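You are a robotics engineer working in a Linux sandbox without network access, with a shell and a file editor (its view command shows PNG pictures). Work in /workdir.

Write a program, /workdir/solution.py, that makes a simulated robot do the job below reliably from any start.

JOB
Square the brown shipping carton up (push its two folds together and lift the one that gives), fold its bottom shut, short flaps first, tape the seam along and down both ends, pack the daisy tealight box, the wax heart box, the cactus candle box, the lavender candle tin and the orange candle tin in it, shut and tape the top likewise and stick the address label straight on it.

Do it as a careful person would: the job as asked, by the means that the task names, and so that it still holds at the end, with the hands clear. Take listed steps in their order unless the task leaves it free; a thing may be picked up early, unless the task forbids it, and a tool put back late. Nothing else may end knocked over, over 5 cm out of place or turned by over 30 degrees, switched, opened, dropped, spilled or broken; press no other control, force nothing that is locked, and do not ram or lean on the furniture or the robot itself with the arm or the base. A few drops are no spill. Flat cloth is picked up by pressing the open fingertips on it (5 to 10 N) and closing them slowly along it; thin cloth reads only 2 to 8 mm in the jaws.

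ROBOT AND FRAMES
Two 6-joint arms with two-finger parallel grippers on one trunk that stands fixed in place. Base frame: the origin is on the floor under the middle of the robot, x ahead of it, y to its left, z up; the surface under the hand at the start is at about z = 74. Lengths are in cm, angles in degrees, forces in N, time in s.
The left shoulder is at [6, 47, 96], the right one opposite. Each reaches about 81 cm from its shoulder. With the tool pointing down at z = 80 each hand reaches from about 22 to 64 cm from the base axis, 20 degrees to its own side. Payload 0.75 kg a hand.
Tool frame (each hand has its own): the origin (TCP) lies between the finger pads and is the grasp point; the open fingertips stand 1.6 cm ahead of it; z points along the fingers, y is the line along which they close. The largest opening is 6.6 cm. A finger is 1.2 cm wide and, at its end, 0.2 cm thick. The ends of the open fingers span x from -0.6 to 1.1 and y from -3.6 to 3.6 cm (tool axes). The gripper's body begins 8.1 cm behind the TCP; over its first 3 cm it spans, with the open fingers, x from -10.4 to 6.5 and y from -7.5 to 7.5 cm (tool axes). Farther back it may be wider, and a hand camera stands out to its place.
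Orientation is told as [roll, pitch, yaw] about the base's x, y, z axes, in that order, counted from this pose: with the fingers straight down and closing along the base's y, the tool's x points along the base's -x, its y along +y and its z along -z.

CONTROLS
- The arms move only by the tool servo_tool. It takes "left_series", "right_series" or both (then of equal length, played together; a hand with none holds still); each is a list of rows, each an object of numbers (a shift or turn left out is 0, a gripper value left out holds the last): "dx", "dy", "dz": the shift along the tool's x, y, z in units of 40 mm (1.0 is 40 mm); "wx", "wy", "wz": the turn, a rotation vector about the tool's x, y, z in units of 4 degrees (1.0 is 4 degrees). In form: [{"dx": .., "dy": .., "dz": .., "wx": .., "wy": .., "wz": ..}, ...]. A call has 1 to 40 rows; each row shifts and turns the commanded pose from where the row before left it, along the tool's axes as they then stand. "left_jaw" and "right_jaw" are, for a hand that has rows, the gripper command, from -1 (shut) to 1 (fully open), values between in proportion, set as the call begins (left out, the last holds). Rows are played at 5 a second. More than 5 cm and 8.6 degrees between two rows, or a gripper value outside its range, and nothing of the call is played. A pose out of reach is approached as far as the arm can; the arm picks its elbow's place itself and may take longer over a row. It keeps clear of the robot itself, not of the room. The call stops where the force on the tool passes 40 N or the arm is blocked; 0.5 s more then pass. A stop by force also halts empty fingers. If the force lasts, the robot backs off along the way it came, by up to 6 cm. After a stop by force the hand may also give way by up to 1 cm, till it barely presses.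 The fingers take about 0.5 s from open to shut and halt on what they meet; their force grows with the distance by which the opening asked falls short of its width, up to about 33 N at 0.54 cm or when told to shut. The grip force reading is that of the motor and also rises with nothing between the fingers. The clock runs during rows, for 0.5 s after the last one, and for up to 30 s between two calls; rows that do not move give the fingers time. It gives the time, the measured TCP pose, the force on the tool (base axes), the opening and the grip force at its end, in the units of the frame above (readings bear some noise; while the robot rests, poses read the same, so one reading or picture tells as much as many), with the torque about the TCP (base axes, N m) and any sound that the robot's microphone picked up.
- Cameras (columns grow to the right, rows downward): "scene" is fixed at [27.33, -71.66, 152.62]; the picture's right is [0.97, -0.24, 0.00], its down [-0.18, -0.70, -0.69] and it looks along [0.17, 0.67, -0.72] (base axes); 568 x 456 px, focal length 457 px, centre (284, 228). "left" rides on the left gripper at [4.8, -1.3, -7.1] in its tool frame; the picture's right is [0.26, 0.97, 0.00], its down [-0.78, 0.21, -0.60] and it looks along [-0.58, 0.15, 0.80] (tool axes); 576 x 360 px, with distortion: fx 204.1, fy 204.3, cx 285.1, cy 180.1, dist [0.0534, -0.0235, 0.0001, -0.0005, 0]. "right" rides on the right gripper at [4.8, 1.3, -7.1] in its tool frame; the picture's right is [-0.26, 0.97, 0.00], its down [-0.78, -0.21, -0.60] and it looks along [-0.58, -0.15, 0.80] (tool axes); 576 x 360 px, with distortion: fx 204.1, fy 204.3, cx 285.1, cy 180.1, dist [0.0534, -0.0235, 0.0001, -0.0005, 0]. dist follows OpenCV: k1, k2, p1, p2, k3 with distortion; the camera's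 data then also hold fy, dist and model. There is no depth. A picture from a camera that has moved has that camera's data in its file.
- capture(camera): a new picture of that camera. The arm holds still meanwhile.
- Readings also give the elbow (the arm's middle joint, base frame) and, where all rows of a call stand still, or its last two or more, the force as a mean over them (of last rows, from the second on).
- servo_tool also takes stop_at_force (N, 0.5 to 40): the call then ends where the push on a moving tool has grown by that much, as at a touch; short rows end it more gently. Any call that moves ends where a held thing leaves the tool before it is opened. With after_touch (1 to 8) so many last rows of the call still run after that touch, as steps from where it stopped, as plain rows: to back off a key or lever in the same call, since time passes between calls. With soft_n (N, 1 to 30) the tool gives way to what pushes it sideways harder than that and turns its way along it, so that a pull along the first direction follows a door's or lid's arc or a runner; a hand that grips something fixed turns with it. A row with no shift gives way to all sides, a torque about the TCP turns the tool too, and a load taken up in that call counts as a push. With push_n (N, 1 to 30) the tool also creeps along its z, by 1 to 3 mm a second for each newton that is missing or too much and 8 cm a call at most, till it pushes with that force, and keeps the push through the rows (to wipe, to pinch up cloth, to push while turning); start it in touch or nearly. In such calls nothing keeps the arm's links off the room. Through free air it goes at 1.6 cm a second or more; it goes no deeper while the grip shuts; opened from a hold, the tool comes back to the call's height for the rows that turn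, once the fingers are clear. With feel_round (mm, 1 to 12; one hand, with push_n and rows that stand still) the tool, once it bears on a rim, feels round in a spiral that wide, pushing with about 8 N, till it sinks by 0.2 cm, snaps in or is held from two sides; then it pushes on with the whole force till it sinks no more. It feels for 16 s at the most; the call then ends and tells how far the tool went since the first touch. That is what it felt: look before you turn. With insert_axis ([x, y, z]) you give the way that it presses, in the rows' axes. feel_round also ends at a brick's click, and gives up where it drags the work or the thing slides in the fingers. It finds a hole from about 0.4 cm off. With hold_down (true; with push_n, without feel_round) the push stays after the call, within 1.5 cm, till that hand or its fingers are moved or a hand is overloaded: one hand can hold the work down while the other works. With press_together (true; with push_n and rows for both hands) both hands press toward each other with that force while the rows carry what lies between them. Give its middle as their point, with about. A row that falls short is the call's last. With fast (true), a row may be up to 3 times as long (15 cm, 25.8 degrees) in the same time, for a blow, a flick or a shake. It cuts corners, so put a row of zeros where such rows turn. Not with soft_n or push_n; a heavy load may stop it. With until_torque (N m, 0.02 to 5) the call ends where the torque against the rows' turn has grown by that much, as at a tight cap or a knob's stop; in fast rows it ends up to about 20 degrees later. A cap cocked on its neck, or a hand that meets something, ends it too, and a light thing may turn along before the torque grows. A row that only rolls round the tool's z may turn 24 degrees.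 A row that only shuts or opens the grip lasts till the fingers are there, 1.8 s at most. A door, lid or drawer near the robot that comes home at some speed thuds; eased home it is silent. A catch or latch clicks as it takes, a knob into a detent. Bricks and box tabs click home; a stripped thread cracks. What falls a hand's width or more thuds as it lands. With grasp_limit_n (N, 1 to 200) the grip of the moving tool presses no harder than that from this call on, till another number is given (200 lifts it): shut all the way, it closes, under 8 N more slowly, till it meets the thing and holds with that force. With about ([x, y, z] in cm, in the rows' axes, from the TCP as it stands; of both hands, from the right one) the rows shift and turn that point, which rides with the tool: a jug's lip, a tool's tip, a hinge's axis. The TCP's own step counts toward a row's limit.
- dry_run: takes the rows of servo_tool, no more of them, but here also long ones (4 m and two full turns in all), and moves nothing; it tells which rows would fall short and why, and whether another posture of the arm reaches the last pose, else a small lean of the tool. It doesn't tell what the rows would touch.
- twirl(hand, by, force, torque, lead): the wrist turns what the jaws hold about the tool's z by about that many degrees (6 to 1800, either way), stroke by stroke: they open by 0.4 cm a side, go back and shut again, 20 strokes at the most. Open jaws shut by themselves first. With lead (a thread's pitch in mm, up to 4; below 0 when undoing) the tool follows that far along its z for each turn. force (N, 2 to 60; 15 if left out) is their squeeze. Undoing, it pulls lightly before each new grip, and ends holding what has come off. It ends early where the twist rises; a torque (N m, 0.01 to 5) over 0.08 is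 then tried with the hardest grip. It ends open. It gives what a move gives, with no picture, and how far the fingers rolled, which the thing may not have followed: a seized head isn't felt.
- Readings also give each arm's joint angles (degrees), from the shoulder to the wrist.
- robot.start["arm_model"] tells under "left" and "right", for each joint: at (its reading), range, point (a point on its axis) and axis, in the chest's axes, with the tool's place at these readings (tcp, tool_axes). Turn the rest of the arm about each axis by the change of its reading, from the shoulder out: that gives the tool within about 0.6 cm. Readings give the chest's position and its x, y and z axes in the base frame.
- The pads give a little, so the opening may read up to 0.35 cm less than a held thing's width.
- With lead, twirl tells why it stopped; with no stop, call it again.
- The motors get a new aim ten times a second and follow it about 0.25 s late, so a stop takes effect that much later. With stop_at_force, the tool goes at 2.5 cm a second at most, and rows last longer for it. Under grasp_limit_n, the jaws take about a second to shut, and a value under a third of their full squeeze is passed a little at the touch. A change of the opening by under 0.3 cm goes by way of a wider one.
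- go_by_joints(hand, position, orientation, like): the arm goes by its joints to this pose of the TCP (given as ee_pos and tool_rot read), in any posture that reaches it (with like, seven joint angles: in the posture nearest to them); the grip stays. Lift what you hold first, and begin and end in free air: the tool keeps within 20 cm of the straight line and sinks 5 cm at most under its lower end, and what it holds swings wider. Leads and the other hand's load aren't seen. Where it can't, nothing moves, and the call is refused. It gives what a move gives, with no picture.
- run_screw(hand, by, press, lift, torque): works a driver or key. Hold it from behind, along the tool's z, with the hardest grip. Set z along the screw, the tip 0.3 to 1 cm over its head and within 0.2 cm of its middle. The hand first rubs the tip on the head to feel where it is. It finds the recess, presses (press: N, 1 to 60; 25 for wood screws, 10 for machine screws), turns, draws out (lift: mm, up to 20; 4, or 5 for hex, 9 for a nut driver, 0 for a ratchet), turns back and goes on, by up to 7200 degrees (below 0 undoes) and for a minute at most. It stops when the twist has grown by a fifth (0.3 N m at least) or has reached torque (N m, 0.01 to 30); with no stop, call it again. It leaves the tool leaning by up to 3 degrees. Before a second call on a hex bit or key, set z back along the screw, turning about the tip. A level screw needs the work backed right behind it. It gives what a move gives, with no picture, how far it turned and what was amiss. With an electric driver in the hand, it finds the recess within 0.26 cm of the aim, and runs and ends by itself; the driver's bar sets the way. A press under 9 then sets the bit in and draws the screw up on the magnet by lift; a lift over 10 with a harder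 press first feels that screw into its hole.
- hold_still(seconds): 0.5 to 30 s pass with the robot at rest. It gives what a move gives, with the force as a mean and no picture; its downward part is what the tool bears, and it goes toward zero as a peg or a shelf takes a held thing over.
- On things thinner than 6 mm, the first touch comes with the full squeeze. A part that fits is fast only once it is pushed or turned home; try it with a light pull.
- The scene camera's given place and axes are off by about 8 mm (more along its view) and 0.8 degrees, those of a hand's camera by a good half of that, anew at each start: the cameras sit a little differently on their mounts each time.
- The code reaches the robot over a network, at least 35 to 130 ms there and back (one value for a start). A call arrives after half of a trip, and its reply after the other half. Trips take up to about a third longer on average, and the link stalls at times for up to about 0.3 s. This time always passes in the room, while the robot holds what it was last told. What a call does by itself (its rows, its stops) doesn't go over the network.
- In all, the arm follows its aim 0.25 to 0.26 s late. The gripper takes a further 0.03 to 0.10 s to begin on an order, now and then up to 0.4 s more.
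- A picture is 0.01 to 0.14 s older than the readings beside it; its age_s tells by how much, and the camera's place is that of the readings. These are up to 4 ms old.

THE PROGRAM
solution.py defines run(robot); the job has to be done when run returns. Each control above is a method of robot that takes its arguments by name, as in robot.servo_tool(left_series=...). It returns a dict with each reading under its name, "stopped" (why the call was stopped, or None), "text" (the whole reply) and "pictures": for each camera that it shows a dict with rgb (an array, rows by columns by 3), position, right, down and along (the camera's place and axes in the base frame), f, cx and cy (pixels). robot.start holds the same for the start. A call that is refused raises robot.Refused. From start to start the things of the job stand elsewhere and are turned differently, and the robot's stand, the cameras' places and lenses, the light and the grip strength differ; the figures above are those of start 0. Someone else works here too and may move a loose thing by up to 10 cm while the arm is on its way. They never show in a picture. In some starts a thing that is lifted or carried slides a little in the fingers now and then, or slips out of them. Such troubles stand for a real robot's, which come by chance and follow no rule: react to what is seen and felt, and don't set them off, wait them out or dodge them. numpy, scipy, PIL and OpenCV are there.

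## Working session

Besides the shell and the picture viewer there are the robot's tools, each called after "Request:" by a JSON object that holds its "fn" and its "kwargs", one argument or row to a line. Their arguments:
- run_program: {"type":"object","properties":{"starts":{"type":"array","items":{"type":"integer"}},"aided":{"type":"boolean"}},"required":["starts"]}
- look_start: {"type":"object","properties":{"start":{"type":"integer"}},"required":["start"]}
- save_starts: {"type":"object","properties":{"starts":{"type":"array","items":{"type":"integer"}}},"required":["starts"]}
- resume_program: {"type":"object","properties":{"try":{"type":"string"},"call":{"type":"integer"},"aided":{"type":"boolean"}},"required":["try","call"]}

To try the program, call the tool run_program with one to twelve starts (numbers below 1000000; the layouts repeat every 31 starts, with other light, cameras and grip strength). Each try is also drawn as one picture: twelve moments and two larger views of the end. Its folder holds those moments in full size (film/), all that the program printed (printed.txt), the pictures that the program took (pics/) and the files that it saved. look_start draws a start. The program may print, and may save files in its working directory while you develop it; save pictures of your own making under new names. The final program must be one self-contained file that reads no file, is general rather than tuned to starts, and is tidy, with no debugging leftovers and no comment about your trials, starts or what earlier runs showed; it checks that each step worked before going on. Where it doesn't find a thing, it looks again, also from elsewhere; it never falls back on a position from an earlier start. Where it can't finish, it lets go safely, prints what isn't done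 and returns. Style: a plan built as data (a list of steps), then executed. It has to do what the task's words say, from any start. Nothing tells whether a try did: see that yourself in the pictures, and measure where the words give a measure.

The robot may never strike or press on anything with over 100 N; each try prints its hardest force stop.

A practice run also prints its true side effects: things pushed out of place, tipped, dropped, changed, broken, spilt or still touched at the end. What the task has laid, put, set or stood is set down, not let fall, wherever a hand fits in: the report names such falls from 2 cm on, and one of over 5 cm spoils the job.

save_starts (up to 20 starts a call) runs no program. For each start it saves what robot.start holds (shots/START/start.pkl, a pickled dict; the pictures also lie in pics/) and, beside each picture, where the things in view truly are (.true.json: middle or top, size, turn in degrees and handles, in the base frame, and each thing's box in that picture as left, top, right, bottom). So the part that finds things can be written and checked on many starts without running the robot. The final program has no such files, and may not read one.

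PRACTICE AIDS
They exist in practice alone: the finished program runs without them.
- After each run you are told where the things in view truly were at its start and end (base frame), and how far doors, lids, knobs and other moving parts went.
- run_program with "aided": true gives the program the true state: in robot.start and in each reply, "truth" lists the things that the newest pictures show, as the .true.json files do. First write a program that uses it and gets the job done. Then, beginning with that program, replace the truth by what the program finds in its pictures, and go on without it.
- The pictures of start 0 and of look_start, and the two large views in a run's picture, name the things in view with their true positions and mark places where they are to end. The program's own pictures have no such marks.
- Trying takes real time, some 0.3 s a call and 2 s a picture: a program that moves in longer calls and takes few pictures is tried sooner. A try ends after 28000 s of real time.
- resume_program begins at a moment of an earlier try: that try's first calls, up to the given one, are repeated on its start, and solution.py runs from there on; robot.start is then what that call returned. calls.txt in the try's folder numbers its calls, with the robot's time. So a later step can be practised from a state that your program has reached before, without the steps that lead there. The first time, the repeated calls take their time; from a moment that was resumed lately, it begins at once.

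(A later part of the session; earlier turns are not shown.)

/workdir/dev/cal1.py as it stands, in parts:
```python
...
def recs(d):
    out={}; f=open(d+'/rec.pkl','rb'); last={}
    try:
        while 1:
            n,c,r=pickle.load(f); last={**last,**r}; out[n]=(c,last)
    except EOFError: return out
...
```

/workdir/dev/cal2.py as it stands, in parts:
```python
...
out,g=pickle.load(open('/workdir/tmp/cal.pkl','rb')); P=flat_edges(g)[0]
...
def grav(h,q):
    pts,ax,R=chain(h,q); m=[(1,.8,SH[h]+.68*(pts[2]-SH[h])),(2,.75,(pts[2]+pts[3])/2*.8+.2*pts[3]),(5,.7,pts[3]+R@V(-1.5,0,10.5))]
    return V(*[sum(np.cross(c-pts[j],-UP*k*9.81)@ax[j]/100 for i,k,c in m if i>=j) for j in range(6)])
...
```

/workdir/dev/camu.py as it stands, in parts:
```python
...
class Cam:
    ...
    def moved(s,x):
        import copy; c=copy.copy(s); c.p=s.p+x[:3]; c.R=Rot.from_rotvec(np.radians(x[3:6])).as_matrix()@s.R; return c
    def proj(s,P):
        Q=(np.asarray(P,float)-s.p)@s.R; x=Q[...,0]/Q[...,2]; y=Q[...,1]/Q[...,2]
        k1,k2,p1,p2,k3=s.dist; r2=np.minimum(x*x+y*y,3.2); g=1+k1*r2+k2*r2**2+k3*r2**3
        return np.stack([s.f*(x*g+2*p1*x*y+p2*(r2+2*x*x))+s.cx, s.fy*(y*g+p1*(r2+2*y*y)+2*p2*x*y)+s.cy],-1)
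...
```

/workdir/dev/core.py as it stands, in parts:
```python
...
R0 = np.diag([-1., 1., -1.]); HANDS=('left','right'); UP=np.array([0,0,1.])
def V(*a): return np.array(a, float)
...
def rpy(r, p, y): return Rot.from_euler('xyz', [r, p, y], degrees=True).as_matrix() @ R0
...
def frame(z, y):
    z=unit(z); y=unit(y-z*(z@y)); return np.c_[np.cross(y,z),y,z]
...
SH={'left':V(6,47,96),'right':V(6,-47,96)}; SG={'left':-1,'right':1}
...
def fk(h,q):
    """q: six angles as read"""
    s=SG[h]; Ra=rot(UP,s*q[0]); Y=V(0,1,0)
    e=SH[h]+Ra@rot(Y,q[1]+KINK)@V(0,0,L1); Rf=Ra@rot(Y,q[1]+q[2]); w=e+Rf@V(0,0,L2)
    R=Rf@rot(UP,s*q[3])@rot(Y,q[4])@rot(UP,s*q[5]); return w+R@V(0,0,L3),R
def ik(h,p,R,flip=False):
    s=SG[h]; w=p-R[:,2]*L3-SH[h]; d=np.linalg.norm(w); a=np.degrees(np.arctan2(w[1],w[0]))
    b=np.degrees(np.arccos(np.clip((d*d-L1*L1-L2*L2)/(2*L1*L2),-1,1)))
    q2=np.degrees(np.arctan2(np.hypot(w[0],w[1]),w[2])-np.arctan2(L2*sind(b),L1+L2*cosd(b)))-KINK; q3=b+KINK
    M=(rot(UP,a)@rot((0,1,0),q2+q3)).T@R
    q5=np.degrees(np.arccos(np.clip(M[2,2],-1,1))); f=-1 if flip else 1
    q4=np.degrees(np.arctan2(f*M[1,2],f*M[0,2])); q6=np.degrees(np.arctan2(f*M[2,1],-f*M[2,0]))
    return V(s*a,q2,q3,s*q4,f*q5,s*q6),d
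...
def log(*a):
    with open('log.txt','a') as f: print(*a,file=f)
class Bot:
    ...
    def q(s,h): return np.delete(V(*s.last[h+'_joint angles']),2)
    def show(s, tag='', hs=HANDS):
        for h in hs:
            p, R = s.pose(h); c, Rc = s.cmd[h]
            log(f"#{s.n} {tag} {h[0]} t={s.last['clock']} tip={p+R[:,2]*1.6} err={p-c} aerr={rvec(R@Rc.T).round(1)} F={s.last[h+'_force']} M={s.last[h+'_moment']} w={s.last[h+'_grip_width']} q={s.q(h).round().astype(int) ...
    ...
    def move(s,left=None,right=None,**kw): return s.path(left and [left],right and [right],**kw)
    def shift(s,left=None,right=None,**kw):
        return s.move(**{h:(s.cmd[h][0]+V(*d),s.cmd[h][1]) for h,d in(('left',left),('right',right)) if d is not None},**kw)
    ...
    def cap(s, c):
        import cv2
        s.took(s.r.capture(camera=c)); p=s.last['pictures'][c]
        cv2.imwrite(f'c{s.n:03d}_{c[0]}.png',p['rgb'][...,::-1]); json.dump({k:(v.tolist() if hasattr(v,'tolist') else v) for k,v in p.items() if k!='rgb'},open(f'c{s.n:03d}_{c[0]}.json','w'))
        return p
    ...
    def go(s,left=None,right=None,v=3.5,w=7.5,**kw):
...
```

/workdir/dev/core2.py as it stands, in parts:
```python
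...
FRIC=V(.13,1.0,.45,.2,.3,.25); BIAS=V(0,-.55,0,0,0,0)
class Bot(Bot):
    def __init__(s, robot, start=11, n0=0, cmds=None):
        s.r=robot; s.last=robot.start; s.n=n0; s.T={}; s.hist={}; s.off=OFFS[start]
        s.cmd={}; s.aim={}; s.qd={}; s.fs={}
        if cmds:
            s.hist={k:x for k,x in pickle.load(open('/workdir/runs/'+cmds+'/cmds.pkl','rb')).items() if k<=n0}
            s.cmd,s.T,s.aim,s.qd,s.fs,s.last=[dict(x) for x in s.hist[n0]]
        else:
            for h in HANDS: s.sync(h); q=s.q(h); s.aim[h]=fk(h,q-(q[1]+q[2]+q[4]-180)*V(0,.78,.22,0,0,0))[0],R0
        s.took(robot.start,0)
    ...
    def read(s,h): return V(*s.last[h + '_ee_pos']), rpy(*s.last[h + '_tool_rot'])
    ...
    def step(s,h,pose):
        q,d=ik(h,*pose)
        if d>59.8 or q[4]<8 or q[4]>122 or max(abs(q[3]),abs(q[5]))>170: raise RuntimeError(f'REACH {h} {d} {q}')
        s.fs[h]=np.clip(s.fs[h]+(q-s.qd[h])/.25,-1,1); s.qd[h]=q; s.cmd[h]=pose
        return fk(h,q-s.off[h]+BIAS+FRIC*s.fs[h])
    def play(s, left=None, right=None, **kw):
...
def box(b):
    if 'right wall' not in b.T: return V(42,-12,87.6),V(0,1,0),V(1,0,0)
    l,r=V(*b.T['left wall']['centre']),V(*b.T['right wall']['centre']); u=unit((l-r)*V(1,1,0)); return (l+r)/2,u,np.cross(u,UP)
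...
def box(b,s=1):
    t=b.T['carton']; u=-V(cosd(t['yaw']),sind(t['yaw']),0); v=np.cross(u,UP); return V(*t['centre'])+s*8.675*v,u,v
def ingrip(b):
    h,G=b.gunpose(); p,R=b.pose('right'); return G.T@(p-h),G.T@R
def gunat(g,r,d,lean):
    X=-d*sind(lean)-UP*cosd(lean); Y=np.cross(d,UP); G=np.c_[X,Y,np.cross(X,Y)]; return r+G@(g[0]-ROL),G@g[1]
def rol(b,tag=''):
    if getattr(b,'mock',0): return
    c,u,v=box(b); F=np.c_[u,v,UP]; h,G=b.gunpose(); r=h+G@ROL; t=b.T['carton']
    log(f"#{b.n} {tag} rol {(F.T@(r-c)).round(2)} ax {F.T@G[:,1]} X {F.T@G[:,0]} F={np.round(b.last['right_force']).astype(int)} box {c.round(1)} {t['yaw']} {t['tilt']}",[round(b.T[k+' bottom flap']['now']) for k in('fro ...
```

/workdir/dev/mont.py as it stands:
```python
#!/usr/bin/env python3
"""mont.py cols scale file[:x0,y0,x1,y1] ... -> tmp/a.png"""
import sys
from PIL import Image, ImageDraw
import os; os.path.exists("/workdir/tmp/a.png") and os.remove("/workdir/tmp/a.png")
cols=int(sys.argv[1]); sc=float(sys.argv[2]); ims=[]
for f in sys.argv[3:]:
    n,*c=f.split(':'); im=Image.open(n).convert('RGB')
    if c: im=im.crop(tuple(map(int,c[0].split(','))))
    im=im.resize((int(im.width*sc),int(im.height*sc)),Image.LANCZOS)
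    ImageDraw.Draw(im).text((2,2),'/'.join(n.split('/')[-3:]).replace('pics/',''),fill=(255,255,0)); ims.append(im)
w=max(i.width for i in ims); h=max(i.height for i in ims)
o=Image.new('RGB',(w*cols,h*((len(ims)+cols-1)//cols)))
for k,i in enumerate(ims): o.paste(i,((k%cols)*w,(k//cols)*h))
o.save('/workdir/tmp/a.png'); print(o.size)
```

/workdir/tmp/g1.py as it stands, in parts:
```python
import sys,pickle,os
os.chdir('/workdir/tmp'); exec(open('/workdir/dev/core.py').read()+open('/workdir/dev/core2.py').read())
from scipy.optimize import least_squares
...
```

```bash
cd /workdir/dev && cat > cal3.py <<'E'
from cal2 import *
for d,vs in out.items():
  for h in HANDS:
    A=[v for v in vs if v['h']==h and v['rms']<.6 and np.abs(v['x'][:3]).max()<3]
    for v in A:
        r=v['rec'][1]; p,R=V(*r[h+'_ee_pos']),rpy(*r[h+'_tool_rot']); v['q']=np.delete(r[h+'_joint angles'],2)
        v['ct']=R.T@(v['cam'].p-p),R.T@v['cam'].R; v['g']=grav(h,v['q'])
    ct=np.mean([v['ct'][0] for v in A],0); Rt=Rot.from_matrix([v['ct'][1] for v in A]).mean().as_matrix()
    def model(v,x):
        p,R=fk(h,v['q']+x[:6]+x[15:21]*v['g']); c=v['cam'].moved(np.zeros(6)); c.p=p+x[12:15]+R@(ct+x[6:9]); c.R=R@Rot.from_rotvec(np.radians(x[9:12])).as_matrix()@Rt
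        return ((c.proj(P[v['ok']]@v['F'].T+v['c'])-v['hit'][v['ok']])*v['nn'][v['ok']]).sum(1)
    r0=recs('/workdir/dev/'+d if not d.startswith('/') and d.startswith('..') else '/workdir/'+d if not d.startswith('/') else d)[0][1]; q0=np.delete(r0[h+'_joint angles'],2)
    for wg in(1e4,.5):
        o=least_squares(lambda x:np.r_[np.concatenate([model(v,x) for v in A]),x[:15]*.5,x[9:12]*2,x[15:]*wg],np.zeros(21),loss='soft_l1'); x=o.x
        print(d,h,round(np.mean(np.abs(o.fun)),3),'off',x[:6],'cam',ct+x[6:9],x[9:12],'base',x[12:15],'g',x[15:],'start err',fk(h,q0+x[:6])[0]+x[12:15]-fk(h,q0)[0])
    E=np.array([fk(h,v['q']+x[:6])[0]+x[12:15]-fk(h,v['q'])[0] for v in A]); print('   err',E.mean(0),E.std(0),'ct',ct, r0['chest position'])
E
python3 cal3.py
```

```text
runs/011_start11 left 0.356 off [ 0.    0.11 -0.33 -1.15 -1.79  2.92] cam [ 5.27 -1.58 -7.51] [ 0.12  0.64 -0.1 ] base [-1.15 -0.36  0.17] g [-0.  0.  0.  0. -0.  0.] start err [-0.32 -0.55  0.28]
runs/011_start11 left 0.351 off [ 0.01 -0.16 -0.56 -1.15 -1.8   2.92] cam [ 5.26 -1.57 -7.53] [ 0.14  0.65 -0.1 ] base [-1.13 -0.4   0.11] g [ 0.    0.01  0.11  0.02 -0.07  0.46] start err [-0.25 -0.62  0.52]
   err [-0.52 -0.71  0.71] [0.25 0.29 0.38] ct [ 4.77 -1.26 -7.1 ] [-0.01, -0.01, 96.0]
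runs/011_start11 right 0.438 off [-0.37  0.54 -0.66  2.57 -2.73  2.68] cam [ 5.02  1.39 -7.64] [-0.09 -0.1   0.1 ] base [-0.94 -0.58  0.3 ] g [ 0.  0. -0.  0. -0.  0.] start err [-0.64  0.77  0.26]
runs/011_start11 right 0.42 off [-0.37  0.02 -0.16  2.63 -2.66  2.71] cam [ 5.07  1.41 -7.76] [-0.08 -0.16  0.1 ] base [-0.85 -0.58 -0.02] g [-0.    0.03 -0.1  -0.08 -0.23  0.02] start err [-0.74  0.58  0.09]
   err [-0.16  0.07  0.14] [0.48 0.48 0.29] ct [ 4.79  1.28 -7.09] [-0.01, -0.01, 96.0]
runs/011_start25 left 0.426 off [ 0.75 -0.22  0.26 -2.83 -2.04  2.52] cam [ 4.61 -1.   -6.68] [ 0.37 -0.43 -0.09] base [-0.88 -0.32  0.09] g [ 0. -0.  0.  0. -0.  0.] start err [-0.17 -0.44  0.15]
runs/011_start25 left 0.404 off [ 0.74 -0.32  0.24 -2.7  -2.08  2.47] cam [ 4.55 -0.98 -6.55] [ 0.4  -0.36 -0.09] base [-0.84 -0.3   0.19] g [ 0.   -0.01  0.07  0.48  0.01  0.49] start err [-0.15 -0.46  0.34]
   err [-0.78 -0.51 -0.04] [0.24 0.17 0.48] ct [ 4.79 -1.28 -7.  ] [-0.02, 0.0, 96.0]
runs/011_start25 right 0.414 off [-1.13 -0.04 -0.31  4.55  0.56 -2.47] cam [ 5.48  1.93 -7.65] [ 0.06 -0.06 -0.1 ] base [ 0.09 -0.57  0.12] g [-0.  0. -0.  0. -0. -0.] start err [-0.48 -0.23  0.38]
runs/011_start25 right 0.401 off [-1.16 -0.72  0.1   4.59  0.59 -2.52] cam [ 5.53  1.92 -7.88] [ 0.06 -0.08 -0.1 ] base [ 0.21 -0.49 -0.24] g [ 0.    0.05 -0.03 -0.16 -0.34 -0.98] start err [-0.49 -0.32  0.37]
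   err [ 0.17 -0.46  0.37] [0.59 0.48 0.68] ct [ 4.81  1.27 -7.09] [-0.02, 0.0, 96.0]
```

```bash
cd /workdir
python3 - <<'E'
s=open('dev/core2.py').read()
a=s.index('OFFS='); z=s.index('FRIC=')
s=s[:a]+"""OFFS={11:{'left':V(0,.11,-.33,-1.15,-1.79,2.92),'right':V(-.4,.2,-.55,2.58,-2.65,2.72)},
      25:{'left':V(.75,-.22,.26,-2.83,-2.04,2.52),'right':V(-1.13,-.04,-.31,4.55,.56,-2.47)}}
BASES={11:{'left':V(-1.15,-.36,.17),'right':V(-1.1,-.56,.1)},25:{'left':V(-.88,-.32,.09),'right':V(.09,-.57,.12)}}
"""+s[z:]
s=s.replace("s.cmd={}; s.aim={}","s.base=BASES[start]; SH.update({h:V(6,-47*SG[h],96)+s.base[h] for h in HANDS})\n        s.cmd={}; s.aim={}")
s=s.replace("[dict(x) for x in s.hist[n0]]\n","[dict(x) for x in s.hist[n0]]\n            for h in HANDS: s.qd[h]=ik(h,s.aim[h][0]+s.base[h],s.aim[h][1])[0]+s.off[h]-BIAS-FRIC*s.fs[h]; s.cmd[h]=fk(h,s.qd[h])\n")
s=s.replace("V(0,.78,.22,0,0,0))[0],R0","V(0,.78,.22,0,0,0))[0]-s.base[h],R0")
s=s.replace("return fk(h,q-s.off[h]+BIAS+FRIC*s.fs[h])","p,R=fk(h,q-s.off[h]+BIAS+FRIC*s.fs[h]); return p-s.base[h],R")
s=s.replace("F={np.round(b.last['right_force']).astype(int)} box","F={np.round(b.last['right_force']).astype(int)} M={V(*b.last['right_moment'])@v:.2f} w={b.last['right_grip_width']} box").replace("ax {F.T@G[:,1]} X {F.T@G[:,0]}","lean {np.degrees(np.arcsin(-G[:,0]@u)):.0f}")
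open('dev/core2.py','w').write(s)
E
cat > dev/e10.py <<'E'
RESUME=dict(start=11,n0=60,cmds='023_start11')
def main(b):
    c,u,v=box(b); gr=(V(2.8,1.,.1),frame(V(.55,.84,.04),V(.01,-.05,1)))
    at=lambda x,z,l=0:gunat(gr,c+u*x+UP*z,u,l)
    b.go(right=at(-20,3,-8),v=2,w=5); b.move(right=at(-15,-.5,-10),v=1); b.cap('scene'); rol(b); log(ingrip(b))
    for x in np.arange(-13,-8.9,.5):
        b.move(right=at(x,-.5,-10-(x+13)*2.5),v=.3); rol(b,x)
    for z in (0,1,2,3,4,5):
        b.move(right=at(x,z,-20),v=.3); rol(b,z)
    b.cap('scene')
E
dev/mk e10.py
```

```text
(array([ 3.  ,  0.95, -0.08]), array([[-0.84,  0.  ,  0.54],
       [ 0.54, -0.01,  0.84],
       [ 0.01,  1.  ,  0.01]]))
mock ok 79
```

Request:
{"fn": "resume_program", "kwargs": {
  "try": "023_start11",
  "call": 60,
  "aided": true
}}

```text
start 11: the program ran to its end; ended at 143 s after 19 calls; force stops 0; side effects: parcel back bottom is still touched; parcel front bottom is still touched; parcel gun is still touched; picture: runs/026_start11/film.png
truly, at the start (base frame, cm): brown shipping carton middle [41.7, -11.5, 74.2], turned -84.0 degrees; daisy tealight box middle [42.2, 21.9, 75.2], turned -75.0 degrees; brown shipping carton inside top [37.3, -11.9, 82.8], turned -84.0 degrees; wax heart box middle [33.7, 25.1, 75.3], turned -82.0 degrees; cactus candle box middle [31.8, 11.5, 76.0], turned -38.0 degrees; lavender candle tin middle [46.2, 9.4, 75.9], turned -85.0 degrees; orange candle tin middle [59.5, 24.9, 75.9], turned 122.0 degrees; address label middle [57.1, 12.1, 81.5], turned -80.0 degrees; brown shipping carton left bottom flap middle [32.4, -8.9, 74.9], turned to 0.0 degrees (shut 90.0, open 0.0); brown shipping carton front bottom flap middle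 [32.4, -12.4, 74.2], turned to 0.0 degrees (shut 90.0, open 0.0); brown shipping carton left wall middle [41.4, -8.0, 74.9], turned to 2.0 degrees (shut 90.0, open 0.0); brown shipping carton back bottom flap middle [34.0, -29.3, 75.2], turned to 0.0 degrees (shut 90.0, open 0.0); brown shipping carton left top flap middle [50.3, -7.1, 74.9], turned to 0.0 degrees (shut 90.0, open 0.0); label feeder middle [59.7, 12.6, 77.7], turned -80.0 degrees; brown shipping carton front top flap middle [51.1, -10.6, 74.2], turned to 0.0 degrees (shut 90.0, open 0.0); brown shipping carton back wall middle [43.4, -28.4, 75.2], turned to 178.0 degrees (shut 90.0, open 0.0)
truly, at the end (base frame, cm): brown shipping carton middle [31.1, -10.5, 87.6], turned -93.0 degrees; daisy tealight box middle [42.2, 21.9, 75.2], turned -75.0 degrees; brown shipping carton inside top [39.7, -11.0, 92.1], turned -93.0 degrees; wax heart box middle [33.7, 25.1, 75.3], turned -82.0 degrees; cactus candle box middle [31.8, 11.5, 76.0], turned -38.0 degrees; lavender candle tin middle [46.2, 9.4, 75.9], turned -85.0 degrees; orange candle tin middle [59.5, 24.9, 75.9], turned 122.0 degrees; address label middle [57.1, 12.1, 81.5], turned -80.0 degrees; brown shipping carton left bottom flap middle [40.1, -3.4, 92.3], turned to 89.7 degrees (shut 90.0, open 0.0); brown shipping carton back bottom flap middle [44.1, -11.7, 92.9], turned to 87.3 degrees (shut 90.0, open 0.0); brown shipping carton front bottom flap middle [35.4, -10.8, 92.9], turned to 88.1 degrees (shut 90.0, open 0.0); red tape gun middle [38.3, -32.5, 103.2], turned 83.0 degrees; brown shipping carton left wall middle [40.4, 0.9, 87.6], turned to 88.6 degrees (shut 90.0, open 0.0); brown shipping carton back wall middle [48.4,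 -11.9, 87.6], turned to 91.4 degrees (shut 90.0, open 0.0); brown shipping carton right bottom flap middle [39.4, -19.1, 92.3], turned to 89.6 degrees (shut 90.0, open 0.0); brown shipping carton right wall middle [39.0, -23.4, 87.6], turned to 88.6 degrees (shut 90.0, open 0.0)
truly, parts that move: brown shipping carton left bottom flap turns from 90 (shut) to 0 (open) degrees: 0 at the start, 0 to 89.7 on the way, 89.7 at the end; brown shipping carton front bottom flap turns from 90 (shut) to 0 (open) degrees: 0 at the start, 0 to 88.1 on the way, 88.1 at the end; brown shipping carton left wall turns from 90 (shut) to 0 (open) degrees: 2 at the start, 2 to 88.8 on the way, 88.6 at the end; brown shipping carton back bottom flap turns from 90 (shut) to 0 (open) degrees: 0 at the start, 0 to 87.3 on the way, 87.3 at the end; brown shipping carton left top flap turns from 90 (shut) to 0 (open) degrees: 0 at the start, 0 to 0 on the way, -0 at the end; brown shipping carton front top flap turns from 90 (shut) to 0 (open) degrees: 0 at the start, 0 to 0 on the way, 0 at the end; brown shipping carton back wall turns from 90 (shut) to 0 (open) degrees: 178 at the start, 91.2 to 178 on the way, 91.4 at the end; brown shipping carton right bottom flap turns from 90 (shut) to 0 (open) degrees: 89.6 at the start, 89.6 to 89.6 on the way, 89.6 at the end
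```

```bash
cd /workdir && dev/lg; dev/mont.py 2 3 $(for f in $(dev/last)/c0*.png; do echo $f:300,0,568,230; done)
```

```text
#63 rol [-14.8 -0.26 -1.02] lean -11 F=[ 0 -2 0] M=0.08 w=2.14 box [ 39.8 -12.3 87.6] -94.0 90 [88, 87] []
(array([ 2.73, 1.23, -0.05]), array([[-0.83, 0. , 0.55],
 [ 0.55, 0. , 0.83],
 [ 0. , 1. , -0. ]]))
#64 -13.0 rol [-13.46 -0.18 -1.17] lean -10 F=[-5 -6 -6] M=-0.04 w=2.14 box [ 39.8 -12.3 87.6] -94.0 90 [88, 87] []
#65 -12.5 rol [-13.48 -0.26 -1.44] lean -9 F=[ 2 2 -1] M=-0.56 w=2.14 box [ 39.8 -12.3 87.6] -94.0 90 [88, 87] []
#66 -12.0 rol [-13.45 0.12 -1.83] lean -9 F=[ 4 3 -2] M=-0.54 w=2.15 box [ 39.8 -12.3 87.6] -94.0 90 [88, 87] []
#67 -11.5 rol [-13.54 0.23 -2.19] lean -9 F=[ 7 5 -2] M=-0.55 w=2.19 box [ 39.8 -12.3 87.6] -94.0 90 [88, 87] []
#68 -11.0 rol [-13.38 0.26 -2.1 ] lean -9 F=[ 7 7 -3] M=-0.63 w=2.19 box [ 39.8 -12.3 87.6] -94.0 90 [88, 87] []
#69 -10.5 rol [-13.36 0.38 -2.1 ] lean -9 F=[ 6 3 -2] M=-0.92 w=2.2 box [ 39.8 -12.3 87.6] -94.0 90 [88, 87] []
#70 -10.0 rol [-13.45 0.31 -2.3 ] lean -9 F=[ 7 2 -3] M=-0.91 w=2.2 box [ 39.8 -12.3 87.6] -94.0 90 [88, 87] []
#71 -9.5 rol [-13.49 0.41 -2.26] lean -11 F=[ 7 4 -3] M=-0.85 w=2.2 box [ 39.7 -11.5 87.6] -93.0 90 [88, 87] []
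#72 -9.0 rol [-13.43 0.34 -2.29] lean -12 F=[ 6 3 -1] M=-0.90 w=2.22 box [ 39.8 -11.1 87.6] -93.0 90 [88, 87] []
#73 0 rol [-13.43 0.17 -2. ] lean -12 F=[ 3 -3 -12] M=-0.65 w=2.22 box [ 39.8 -11.1 87.6] -93.0 90 [88, 87] []
#74 1 rol [-13.64 0.26 -1.07] lean -12 F=[ 3 -2 -11] M=-0.56 w=2.22 box [ 39.8 -11.1 87.6] -93.0 90 [88, 87] []
#75 2 rol [-13.42 0.26 -0.09] lean -12 F=[ 3 -1 -11] M=-0.60 w=2.22 box [ 39.8 -11.1 87.6] -93.0 90 [88, 87] []
#76 3 rol [-13.52 0.38 1.01] lean -12 F=[ 2 -2 -11] M=-0.61 w=2.22 box [ 39.8 -11. 87.6] -93.0 90 [88, 87] []
#77 4 rol [-13.62 0.32 1.91] lean -12 F=[ 3 -3 -11] M=-0.55 w=2.22 box [ 39.8 -11. 87.6] -93.0 90 [88, 87] []
#78 5 rol [-13.52 0.29 2.81] lean -12 F=[ 2 -2 -12] M=-0.59 w=2.22 box [ 39.8 -11. 87.6] -93.0 90 [88, 87] []
(1608, 690)
```

View /workdir/tmp/a.png

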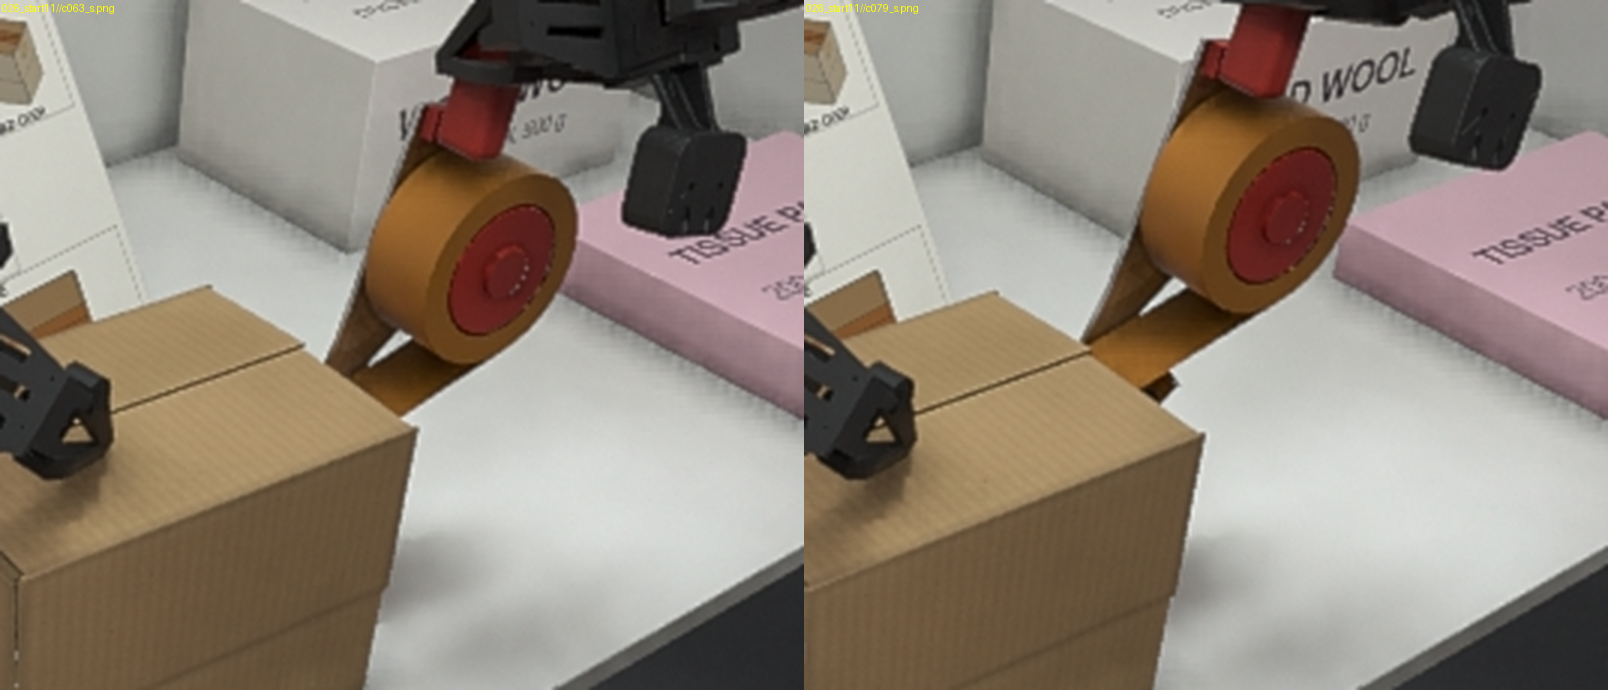

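```bash
cd /workdir && cat > dev/e10.py <<'E'
RESUME=dict(start=11,n0=81,cmds='024_start11')
def main(b):
    c,u,v=box(b); gr=(V(2.73,1.23,0),frame(V(.55,.83,0),V(0,0,1)))
    at=lambda x,z,l=0:gunat(gr,c+u*x+UP*z,u,l)
    b.cap('scene'); rol(b)
    for x,z,l in ((-12.5,6.3,0),(-12.2,7,0),(-11,6.5,0),(-9,6.2,0),(-7,6.2,0),(-5,6.2,0)):
        b.move(right=at(x,z,l),v=.4,w=2); rol(b,(x,z))
    b.cap('scene')
    for x,z,l in ((-4.5,7.5,0),(-3,9,0)):
        b.move(right=at(x,z,l),v=.4,w=2); rol(b,(x,z))
    b.cap('scene')
    for x,z,l in ((-3,9,-10),(-3,9,-20),(-3,9,-30),(-3,9,-40)):
        b.move(right=at(x,z,l),v=.4,w=2); rol(b,(x,z,l))
    b.cap('scene')
    for x,z,l in ((-3,10,-40),(-3,11,-40),(-3,13,-40)):
        b.move(right=at(x,z,l),v=.4,w=2); rol(b,(x,z,l))
    b.cap('scene')
E
dev/mk e10.py
```

```text
mock ok 101
```

Request:
{"fn": "resume_program", "kwargs": {
  "try": "024_start11",
  "call": 81,
  "aided": true
}}

```text
start 11: the program ran to its end; ended at 172 s after 20 calls; force stops 0; side effects: parcel back bottom is still touched; parcel front bottom is still touched; parcel gun is still touched; picture: runs/027_start11/film.png
truly, at the start (base frame, cm): brown shipping carton middle [41.7, -11.5, 74.2], turned -84.0 degrees; daisy tealight box middle [42.2, 21.9, 75.2], turned -75.0 degrees; brown shipping carton inside top [37.3, -11.9, 82.8], turned -84.0 degrees; wax heart box middle [33.7, 25.1, 75.3], turned -82.0 degrees; cactus candle box middle [31.8, 11.5, 76.0], turned -38.0 degrees; lavender candle tin middle [46.2, 9.4, 75.9], turned -85.0 degrees; orange candle tin middle [59.5, 24.9, 75.9], turned 122.0 degrees; address label middle [57.1, 12.1, 81.5], turned -80.0 degrees; brown shipping carton left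 bottom flap middle [32.4, -8.9, 74.9], turned to 0.0 degrees (shut 90.0, open 0.0); brown shipping carton front bottom flap middle [32.4, -12.4, 74.2], turned to 0.0 degrees (shut 90.0, open 0.0); brown shipping carton left wall middle [41.4, -8.0, 74.9], turned to 2.0 degrees (shut 90.0, open 0.0); brown shipping carton back bottom flap middle [34.0, -29.3, 75.2], turned to 0.0 degrees (shut 90.0, open 0.0); brown shipping carton left top flap middle [50.3, -7.1, 74.9], turned to 0.0 degrees (shut 90.0, open 0.0); label feeder middle [59.7, 12.6, 77.7], turned -80.0 degrees; brown shipping carton front top flap middle [51.1, -10.6, 74.2], turned to 0.0 degrees (shut 90.0, open 0.0); brown shipping carton back wall middle [43.4, -28.4, 75.2], turned to 178.0 degrees (shut 90.0, open 0.0)
truly, at the end (base frame, cm): brown shipping carton middle [30.9, -10.7, 87.6], turned -94.0 degrees; daisy tealight box middle [42.2, 21.9, 75.2], turned -75.0 degrees; brown shipping carton inside top [39.6, -11.2, 92.1], turned -94.0 degrees; wax heart box middle [33.7, 25.1, 75.3], turned -82.0 degrees; cactus candle box middle [31.8, 11.5, 76.0], turned -38.0 degrees; lavender candle tin middle [46.2, 9.4, 75.9], turned -85.0 degrees; orange candle tin middle [59.5, 24.9, 75.9], turned 122.0 degrees; address label middle [57.1, 12.1, 81.5], turned -80.0 degrees; brown shipping carton left bottom flap middle [40.2, -3.3, 92.3], turned to 90.0 degrees (shut 90.0, open 0.0); brown shipping carton back bottom flap middle [44.0, -11.2, 92.7], turned to 90.3 degrees (shut 90.0, open 0.0); brown shipping carton front bottom flap middle [35.3, -11.0, 92.7], turned to 90.3 degrees (shut 90.0, open 0.0); red tape gun middle [38.6, -29.1, 107.4], turned 86.0 degrees; brown shipping carton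 left wall middle [40.4, 1.1, 87.6], turned to 90.9 degrees (shut 90.0, open 0.0); brown shipping carton back wall middle [48.3, -11.5, 87.6], turned to 89.1 degrees (shut 90.0, open 0.0); brown shipping carton right bottom flap middle [39.0, -18.9, 92.3], turned to 90.0 degrees (shut 90.0, open 0.0); brown shipping carton left top flap middle [40.4, 1.1, 78.7], turned to -0.0 degrees (shut 90.0, open 0.0)
truly, parts that move: brown shipping carton left bottom flap turns from 90 (shut) to 0 (open) degrees: 0 at the start, 0 to 90 on the way, 90 at the end; brown shipping carton front bottom flap turns from 90 (shut) to 0 (open) degrees: 0 at the start, 0 to 90.3 on the way, 90.3 at the end; brown shipping carton left wall turns from 90 (shut) to 0 (open) degrees: 2 at the start, 2 to 90.9 on the way, 90.9 at the end; brown shipping carton back bottom flap turns from 90 (shut) to 0 (open) degrees: 0 at the start, 0 to 90.3 on the way, 90.3 at the end; brown shipping carton left top flap turns from 90 (shut) to 0 (open) degrees: 0 at the start, 0 to 0 on the way, -0 at the end; brown shipping carton front top flap turns from 90 (shut) to 0 (open) degrees: 0 at the start, 0 to 0 on the way, 0 at the end; brown shipping carton back wall turns from 90 (shut) to 0 (open) degrees: 178 at the start, 89.1 to 178 on the way, 89.1 at the end; brown shipping carton right bottom flap turns from 90 (shut) to 0 (open) degrees: 89.7 at the start, 89.7 to 90 on the way, 90 at the end
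```

```bash
cd /workdir && dev/lg; dev/mont.py 3 2.4 $(for f in $(dev/last)/c[01]*.png; do echo $f:290,0,540,210; done)
```

```text
#82 rol [-12.81 0.4 5.68] lean 4 F=[ -5 -10 -5] M=-0.28 w=2.15 box [ 39.8 -12.3 87.6] -94.0 90 [90, 89] []
#83 (-12.5, 6.3) rol [-13.42 0.08 5.63] lean 3 F=[ 6 9 -1] M=-0.09 w=2.15 box [ 39.8 -12.3 87.6] -94.0 90 [90, 89] []
#84 (-12.2, 7) rol [-13.26 0.07 6.53] lean 2 F=[ -5 -6 -10] M=0.18 w=2.15 box [ 39.8 -12.3 87.6] -94.0 90 [90, 89] []
#85 (-11, 6.5) rol [-12.78 0.58 5.99] lean 4 F=[-3 -8 -6] M=-0.18 w=2.15 box [ 39.8 -12.3 87.6] -94.0 90 [90, 89] []
#86 (-9, 6.2) rol [-12.75 0.77 5.72] lean 8 F=[ -4 -12 -5] M=-0.70 w=2.24 box [ 39.8 -12.3 87.6] -94.0 90 [90, 90] []
#87 (-7, 6.2) rol [-12.47 0.62 5.78] lean 12 F=[ -4 -13 -5] M=-0.97 w=2.31 box [ 39.8 -12.3 87.6] -94.0 90 [90, 90] []
#88 (-5, 6.2) rol [-12. 0.62 5.93] lean 14 F=[ -3 -14 -5] M=-0.98 w=2.37 box [ 39.7 -11.3 87.6] -94.0 90 [90, 90] []
 TEXT 90 ['heard: rip']
#90 (-4.5, 7.5) rol [-6.51 -0.09 6.52] lean 3 F=[ -5 -9 -10] M=0.20 w=2.08 box [ 39.6 -11.3 87.6] -94.0 90 [90, 90] []
#91 (-3, 9) rol [-4.72 -0.07 8.15] lean 2 F=[ -4 -10 -10] M=0.20 w=2.08 box [ 39.6 -11.3 87.6] -94.0 90 [90, 90] []
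#93 (-3, 9, -10) rol [-4.75 0.28 7.83] lean -8 F=[ 6 10 0] M=-0.08 w=2.08 box [ 39.6 -11.3 87.6] -94.0 90 [90, 90] []
#94 (-3, 9, -20) rol [-4.91 0.54 7.86] lean -18 F=[6 8 0] M=-0.20 w=2.08 box [ 39.6 -11.3 87.6] -94.0 90 [90, 90] []
#95 (-3, 9, -30) rol [-4.88 0.31 7.76] lean -28 F=[6 7 0] M=-0.35 w=2.08 box [ 39.6 -11.3 87.6] -94.0 90 [90, 90] []
#96 (-3, 9, -40) rol [-5.04 0.09 7.36] lean -37 F=[ 9 6 -2] M=-0.35 w=2.08 box [ 39.6 -11.3 87.6] -94.0 90 [90, 90] []
#98 (-3, 10, -40) rol [-5.15 0.43 8.45] lean -37 F=[ 3 1 -10] M=-0.06 w=2.08 box [ 39.6 -11.3 87.6] -94.0 90 [90, 90] []
#99 (-3, 11, -40) rol [-5. 0.4 9.6] lean -37 F=[ 4 2 -10] M=-0.07 w=2.09 box [ 39.6 -11.3 87.6] -94.0 90 [90, 90] []
#100 (-3, 13, -40) rol [-5.11 0.09 11.59] lean -37 F=[ 3 2 -10] M=-0.05 w=2.09 box [ 39.6 -11.3 87.6] -94.0 90 [90, 90] []
(1800, 1008)
```

View /workdir/tmp/a.png

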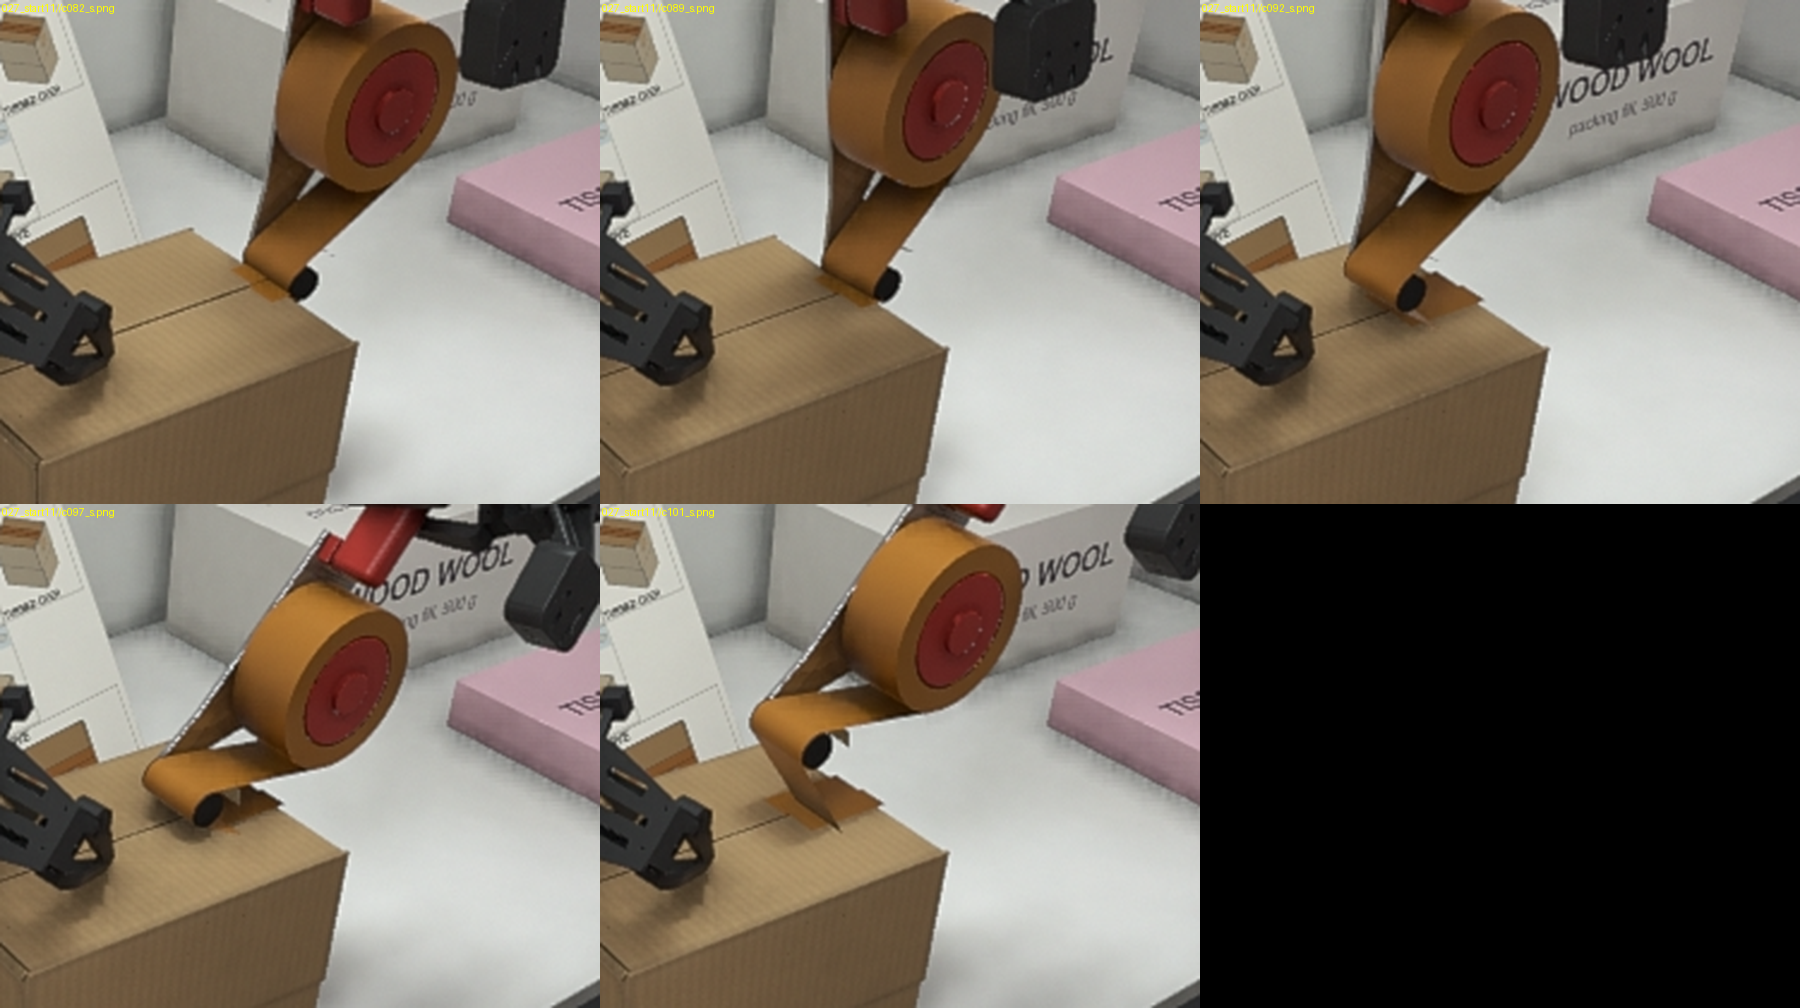

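```bash
cd /workdir && cat > dev/e10.py <<'E'
RESUME=dict(start=11,n0=63,cmds='026_start11')
def main(b):
    c,u,v=box(b); gr=(V(2.73,1.23,0),frame(V(.55,.83,0),V(0,0,1)))
    at=lambda x,z,l=0:gunat(gr,c+u*x+UP*(z+.8),u,l)
    b.shift(left=-UP*.8); b.show()
    b.move(right=at(-15,-1,-45),v=1,w=4); b.cap('scene'); rol(b)
    for x in np.arange(-13.5,-11,.5):
        b.move(right=at(x,-1,-45),v=.3); rol(b,x)
    for z in (0,1,2,3,4):
        b.move(right=at(x,z,-45),v=.3); rol(b,z)
    b.cap('scene'); b.cap('right')
E
dev/mk e10.py
```

```text
REACH right 24.189496652688945 [  13.32  -30.21  144.25   -7.95    5.19 -137.89] [('main', "b.move(right=at(-15,-1,-45),v=1,w=4); b.cap('scene'); rol(b)"), ('move', 'def move(s,left=None,right=None,**kw): return s.path(left and [left],r')]
```

Request:
{"fn": "resume_program", "kwargs": {
  "try": "026_start11",
  "call": 63,
  "aided": true
}}

```text
start 11: the program ran to its end; ended at 127 s after 1 calls; force stops 0; side effects: parcel back bottom is still touched; parcel front bottom is still touched; parcel gun is still touched; picture: runs/028_start11/film.png
truly, at the start (base frame, cm): brown shipping carton middle [41.7, -11.5, 74.2], turned -84.0 degrees; daisy tealight box middle [42.2, 21.9, 75.2], turned -75.0 degrees; brown shipping carton inside top [37.3, -11.9, 82.8], turned -84.0 degrees; wax heart box middle [33.7, 25.1, 75.3], turned -82.0 degrees; cactus candle box middle [31.8, 11.5, 76.0], turned -38.0 degrees; lavender candle tin middle [46.2, 9.4, 75.9], turned -85.0 degrees; orange candle tin middle [59.5, 24.9, 75.9], turned 122.0 degrees; address label middle [57.1, 12.1, 81.5], turned -80.0 degrees; brown shipping carton left bottom flap middle [32.4, -8.9, 74.9], turned to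 0.0 degrees (shut 90.0, open 0.0); brown shipping carton front bottom flap middle [32.4, -12.4, 74.2], turned to 0.0 degrees (shut 90.0, open 0.0); brown shipping carton left wall middle [41.4, -8.0, 74.9], turned to 2.0 degrees (shut 90.0, open 0.0); brown shipping carton back bottom flap middle [34.0, -29.3, 75.2], turned to 0.0 degrees (shut 90.0, open 0.0); brown shipping carton left top flap middle [50.3, -7.1, 74.9], turned to 0.0 degrees (shut 90.0, open 0.0); label feeder middle [59.7, 12.6, 77.7], turned -80.0 degrees; brown shipping carton front top flap middle [51.1, -10.6, 74.2], turned to 0.0 degrees (shut 90.0, open 0.0); brown shipping carton back wall middle [43.4, -28.4, 75.2], turned to 178.0 degrees (shut 90.0, open 0.0)
truly, at the end (base frame, cm): brown shipping carton middle [31.1, -11.7, 87.6], turned -94.0 degrees; daisy tealight box middle [42.2, 21.9, 75.2], turned -75.0 degrees; brown shipping carton inside top [39.7, -12.3, 92.1], turned -94.0 degrees; wax heart box middle [33.7, 25.1, 75.3], turned -82.0 degrees; cactus candle box middle [31.8, 11.5, 76.0], turned -38.0 degrees; lavender candle tin middle [46.2, 9.4, 75.9], turned -85.0 degrees; orange candle tin middle [59.5, 24.9, 75.9], turned 122.0 degrees; address label middle [57.1, 12.1, 81.5], turned -80.0 degrees; brown shipping carton left bottom flap middle [40.2, -4.6, 92.3], turned to 89.9 degrees (shut 90.0, open 0.0); brown shipping carton back bottom flap middle [44.1, -12.9, 92.7], turned to 89.6 degrees (shut 90.0, open 0.0); brown shipping carton front bottom flap middle [35.4, -12.0, 92.7], turned to 90.1 degrees (shut 90.0, open 0.0); red tape gun middle [37.8, -34.7, 99.6], turned 91.0 degrees; brown shipping carton left wall middle [40.5, -0.3, 87.6], turned to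 88.8 degrees (shut 90.0, open 0.0); brown shipping carton back wall middle [48.4, -13.2, 87.6], turned to 91.2 degrees (shut 90.0, open 0.0); brown shipping carton right bottom flap middle [39.3, -20.3, 92.3], turned to 89.9 degrees (shut 90.0, open 0.0); brown shipping carton left top flap middle [40.5, -0.3, 78.6], turned to -0.0 degrees (shut 90.0, open 0.0)
truly, parts that move: brown shipping carton left bottom flap turns from 90 (shut) to 0 (open) degrees: 0 at the start, 0 to 89.9 on the way, 89.9 at the end; brown shipping carton front bottom flap turns from 90 (shut) to 0 (open) degrees: 0 at the start, 0 to 90.1 on the way, 90.1 at the end; brown shipping carton left wall turns from 90 (shut) to 0 (open) degrees: 2 at the start, 2 to 88.8 on the way, 88.8 at the end; brown shipping carton back bottom flap turns from 90 (shut) to 0 (open) degrees: 0 at the start, 0 to 89.6 on the way, 89.6 at the end; brown shipping carton left top flap turns from 90 (shut) to 0 (open) degrees: 0 at the start, 0 to 0 on the way, -0 at the end; brown shipping carton front top flap turns from 90 (shut) to 0 (open) degrees: 0 at the start, 0 to 0 on the way, 0 at the end; brown shipping carton back wall turns from 90 (shut) to 0 (open) degrees: 178 at the start, 91.2 to 178 on the way, 91.2 at the end; brown shipping carton right bottom flap turns from 90 (shut) to 0 (open) degrees: 89.6 at the start, 89.6 to 89.9 on the way, 89.9 at the end
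```

```bash
cd /workdir && dev/lg; dev/mont.py 2 1.5 $(ls $(dev/last)/c[01]*.png | tail -2)
```

```text
#64 | l tip=[40.4 -8.6 93.4] e=[ 0.2 -0.2 1.3] F=[-3 5 11] | r tip=[ 40.6 -34.3 105.5] e=[ 0. 0. -0.5] F=[ 0 -2 0]
ABORT REACH right 24.189496652688945 [ 13.32 -30.21 144.25 -7.95 5.19 -137.89]ls: cannot access '/workdir/runs/028_start11//c[01]*.png': No such file or directory
Traceback (most recent call last):
  File "/workdir/dev/mont.py", line 12, in <module>
    w=max(i.width for i in ims); h=max(i.height for i in ims)
ValueError: max() iterable argument is empty
```

View /workdir/tmp/a.png

```text
The path /workdir/tmp/a.png does not exist. Please provide a valid path.
```

```bash
cd /workdir && sed -i 's/b.move(right=at(-15,-1,-45),v=1,w=4)/b.move(right=at(-20,0,-10)); b.go(right=at(-20,0,-45),v=2,w=5); log(b.qd["right"]); b.move(right=at(-15,-1,-45),v=1,w=4)/' dev/e10.py; dev/mk e10.py
```

```text
[-27.41 -22.53 148.31  93.29  43.69 111.81]
mock ok 81
```

```bash
cd /workdir && python3 - <<'E'
s=open('dev/core2.py').read()
s=s.replace("""        q,d=ik(h,*pose)
        if d>59.8 or q[4]<8 or q[4]>122""","""        q,d=near(h,pose,s.qd[h])
        if d>59.8 or q[4]<-100 or q[4]>122""")
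s=s.replace("class Bot(Bot):","""def near(h,pose,q0): return min((ik(h,*pose,flip=f) for f in(False,True)),key=lambda x:abs(x[0]-q0).sum())
class Bot(Bot):
    def jpath(s,h,goals):
        q0=s.qd[h]; out=[]
        for g in goals:
            q1=near(h,g,q0)[0] if getattr(s,'flips',0) else ik(h,*g)[0]; n=int(np.ceil(np.abs(q1-q0).max()))+1
            out+=[fk(h,q0+(q1-q0)*k/n) for k in range(1,n+1)]; q0=q1
        return out""")
open('dev/core2.py','w').write(s)
E
sed -i 's/^    b.shift(left=-UP\*.8)/    b.flips=1; b.shift(left=-UP*.8)/; s/log(b.qd\["right"\])/log(b.qd["right"],b.q("right"))/' dev/e10.py; dev/mk e10.py; python3 -c "
import pickle
d=pickle.load(open('shots/11/start.pkl','rb'))
print([(j['range']) for j in d['arm_model']['right']['joints']] if 'joints' in d['arm_model']['right'] else d['arm_model']['right'])
print([(j['range']) for j in d['arm_model']['left']['joints']] if 'joints' in d['arm_model']['right'] else '')"
```

```text
[-27.41 -22.53 148.31 -86.71 -43.69 -68.19] [ 36.9 -24.2 130.7 -56.8  39.6 -99.5]
mock ok 80
{'at': [52.02, 17.64, 0.0, 67.28, 0.1, 95.67, 51.75], 'range': [[-175.0, 175.0], [-104.0, 70.0], [0.0, 0.0], [2.0, 178.0], [-175.0, 175.0], [-105.0, 126.0], [-175.0, 175.0]], 'point': [[6.0, -47.0, -4.81], [6.0, -47.0, 0.0], [6.0, -47.0, 0.0], [15.09, -35.36, 26.78], [27.35, -19.66, 28.55], [33.48, -11.81, 29.44], [33.4, -11.88, 18.96]], 'axis': [[0.0, 0.0, 1.0], [-0.7882, 0.6154, 0.0], [0.0, 0.0, 0.0], [-0.7882, 0.6154, 0.0], [0.613, 0.7851, 0.0884], [-0.7883, 0.6153, 0.0017], [-0.0078, -0.0072, -0.9999]], 'slides': [False, False, False, False, False, False, False], 'tcp': [33.33, -11.95, 9.46], 'tool_axes': [[-1.0, -0.0041, 0.007], [-0.0042, 1.0, -0.0072], [-0.007, -0.0072, -1.0]]}
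```

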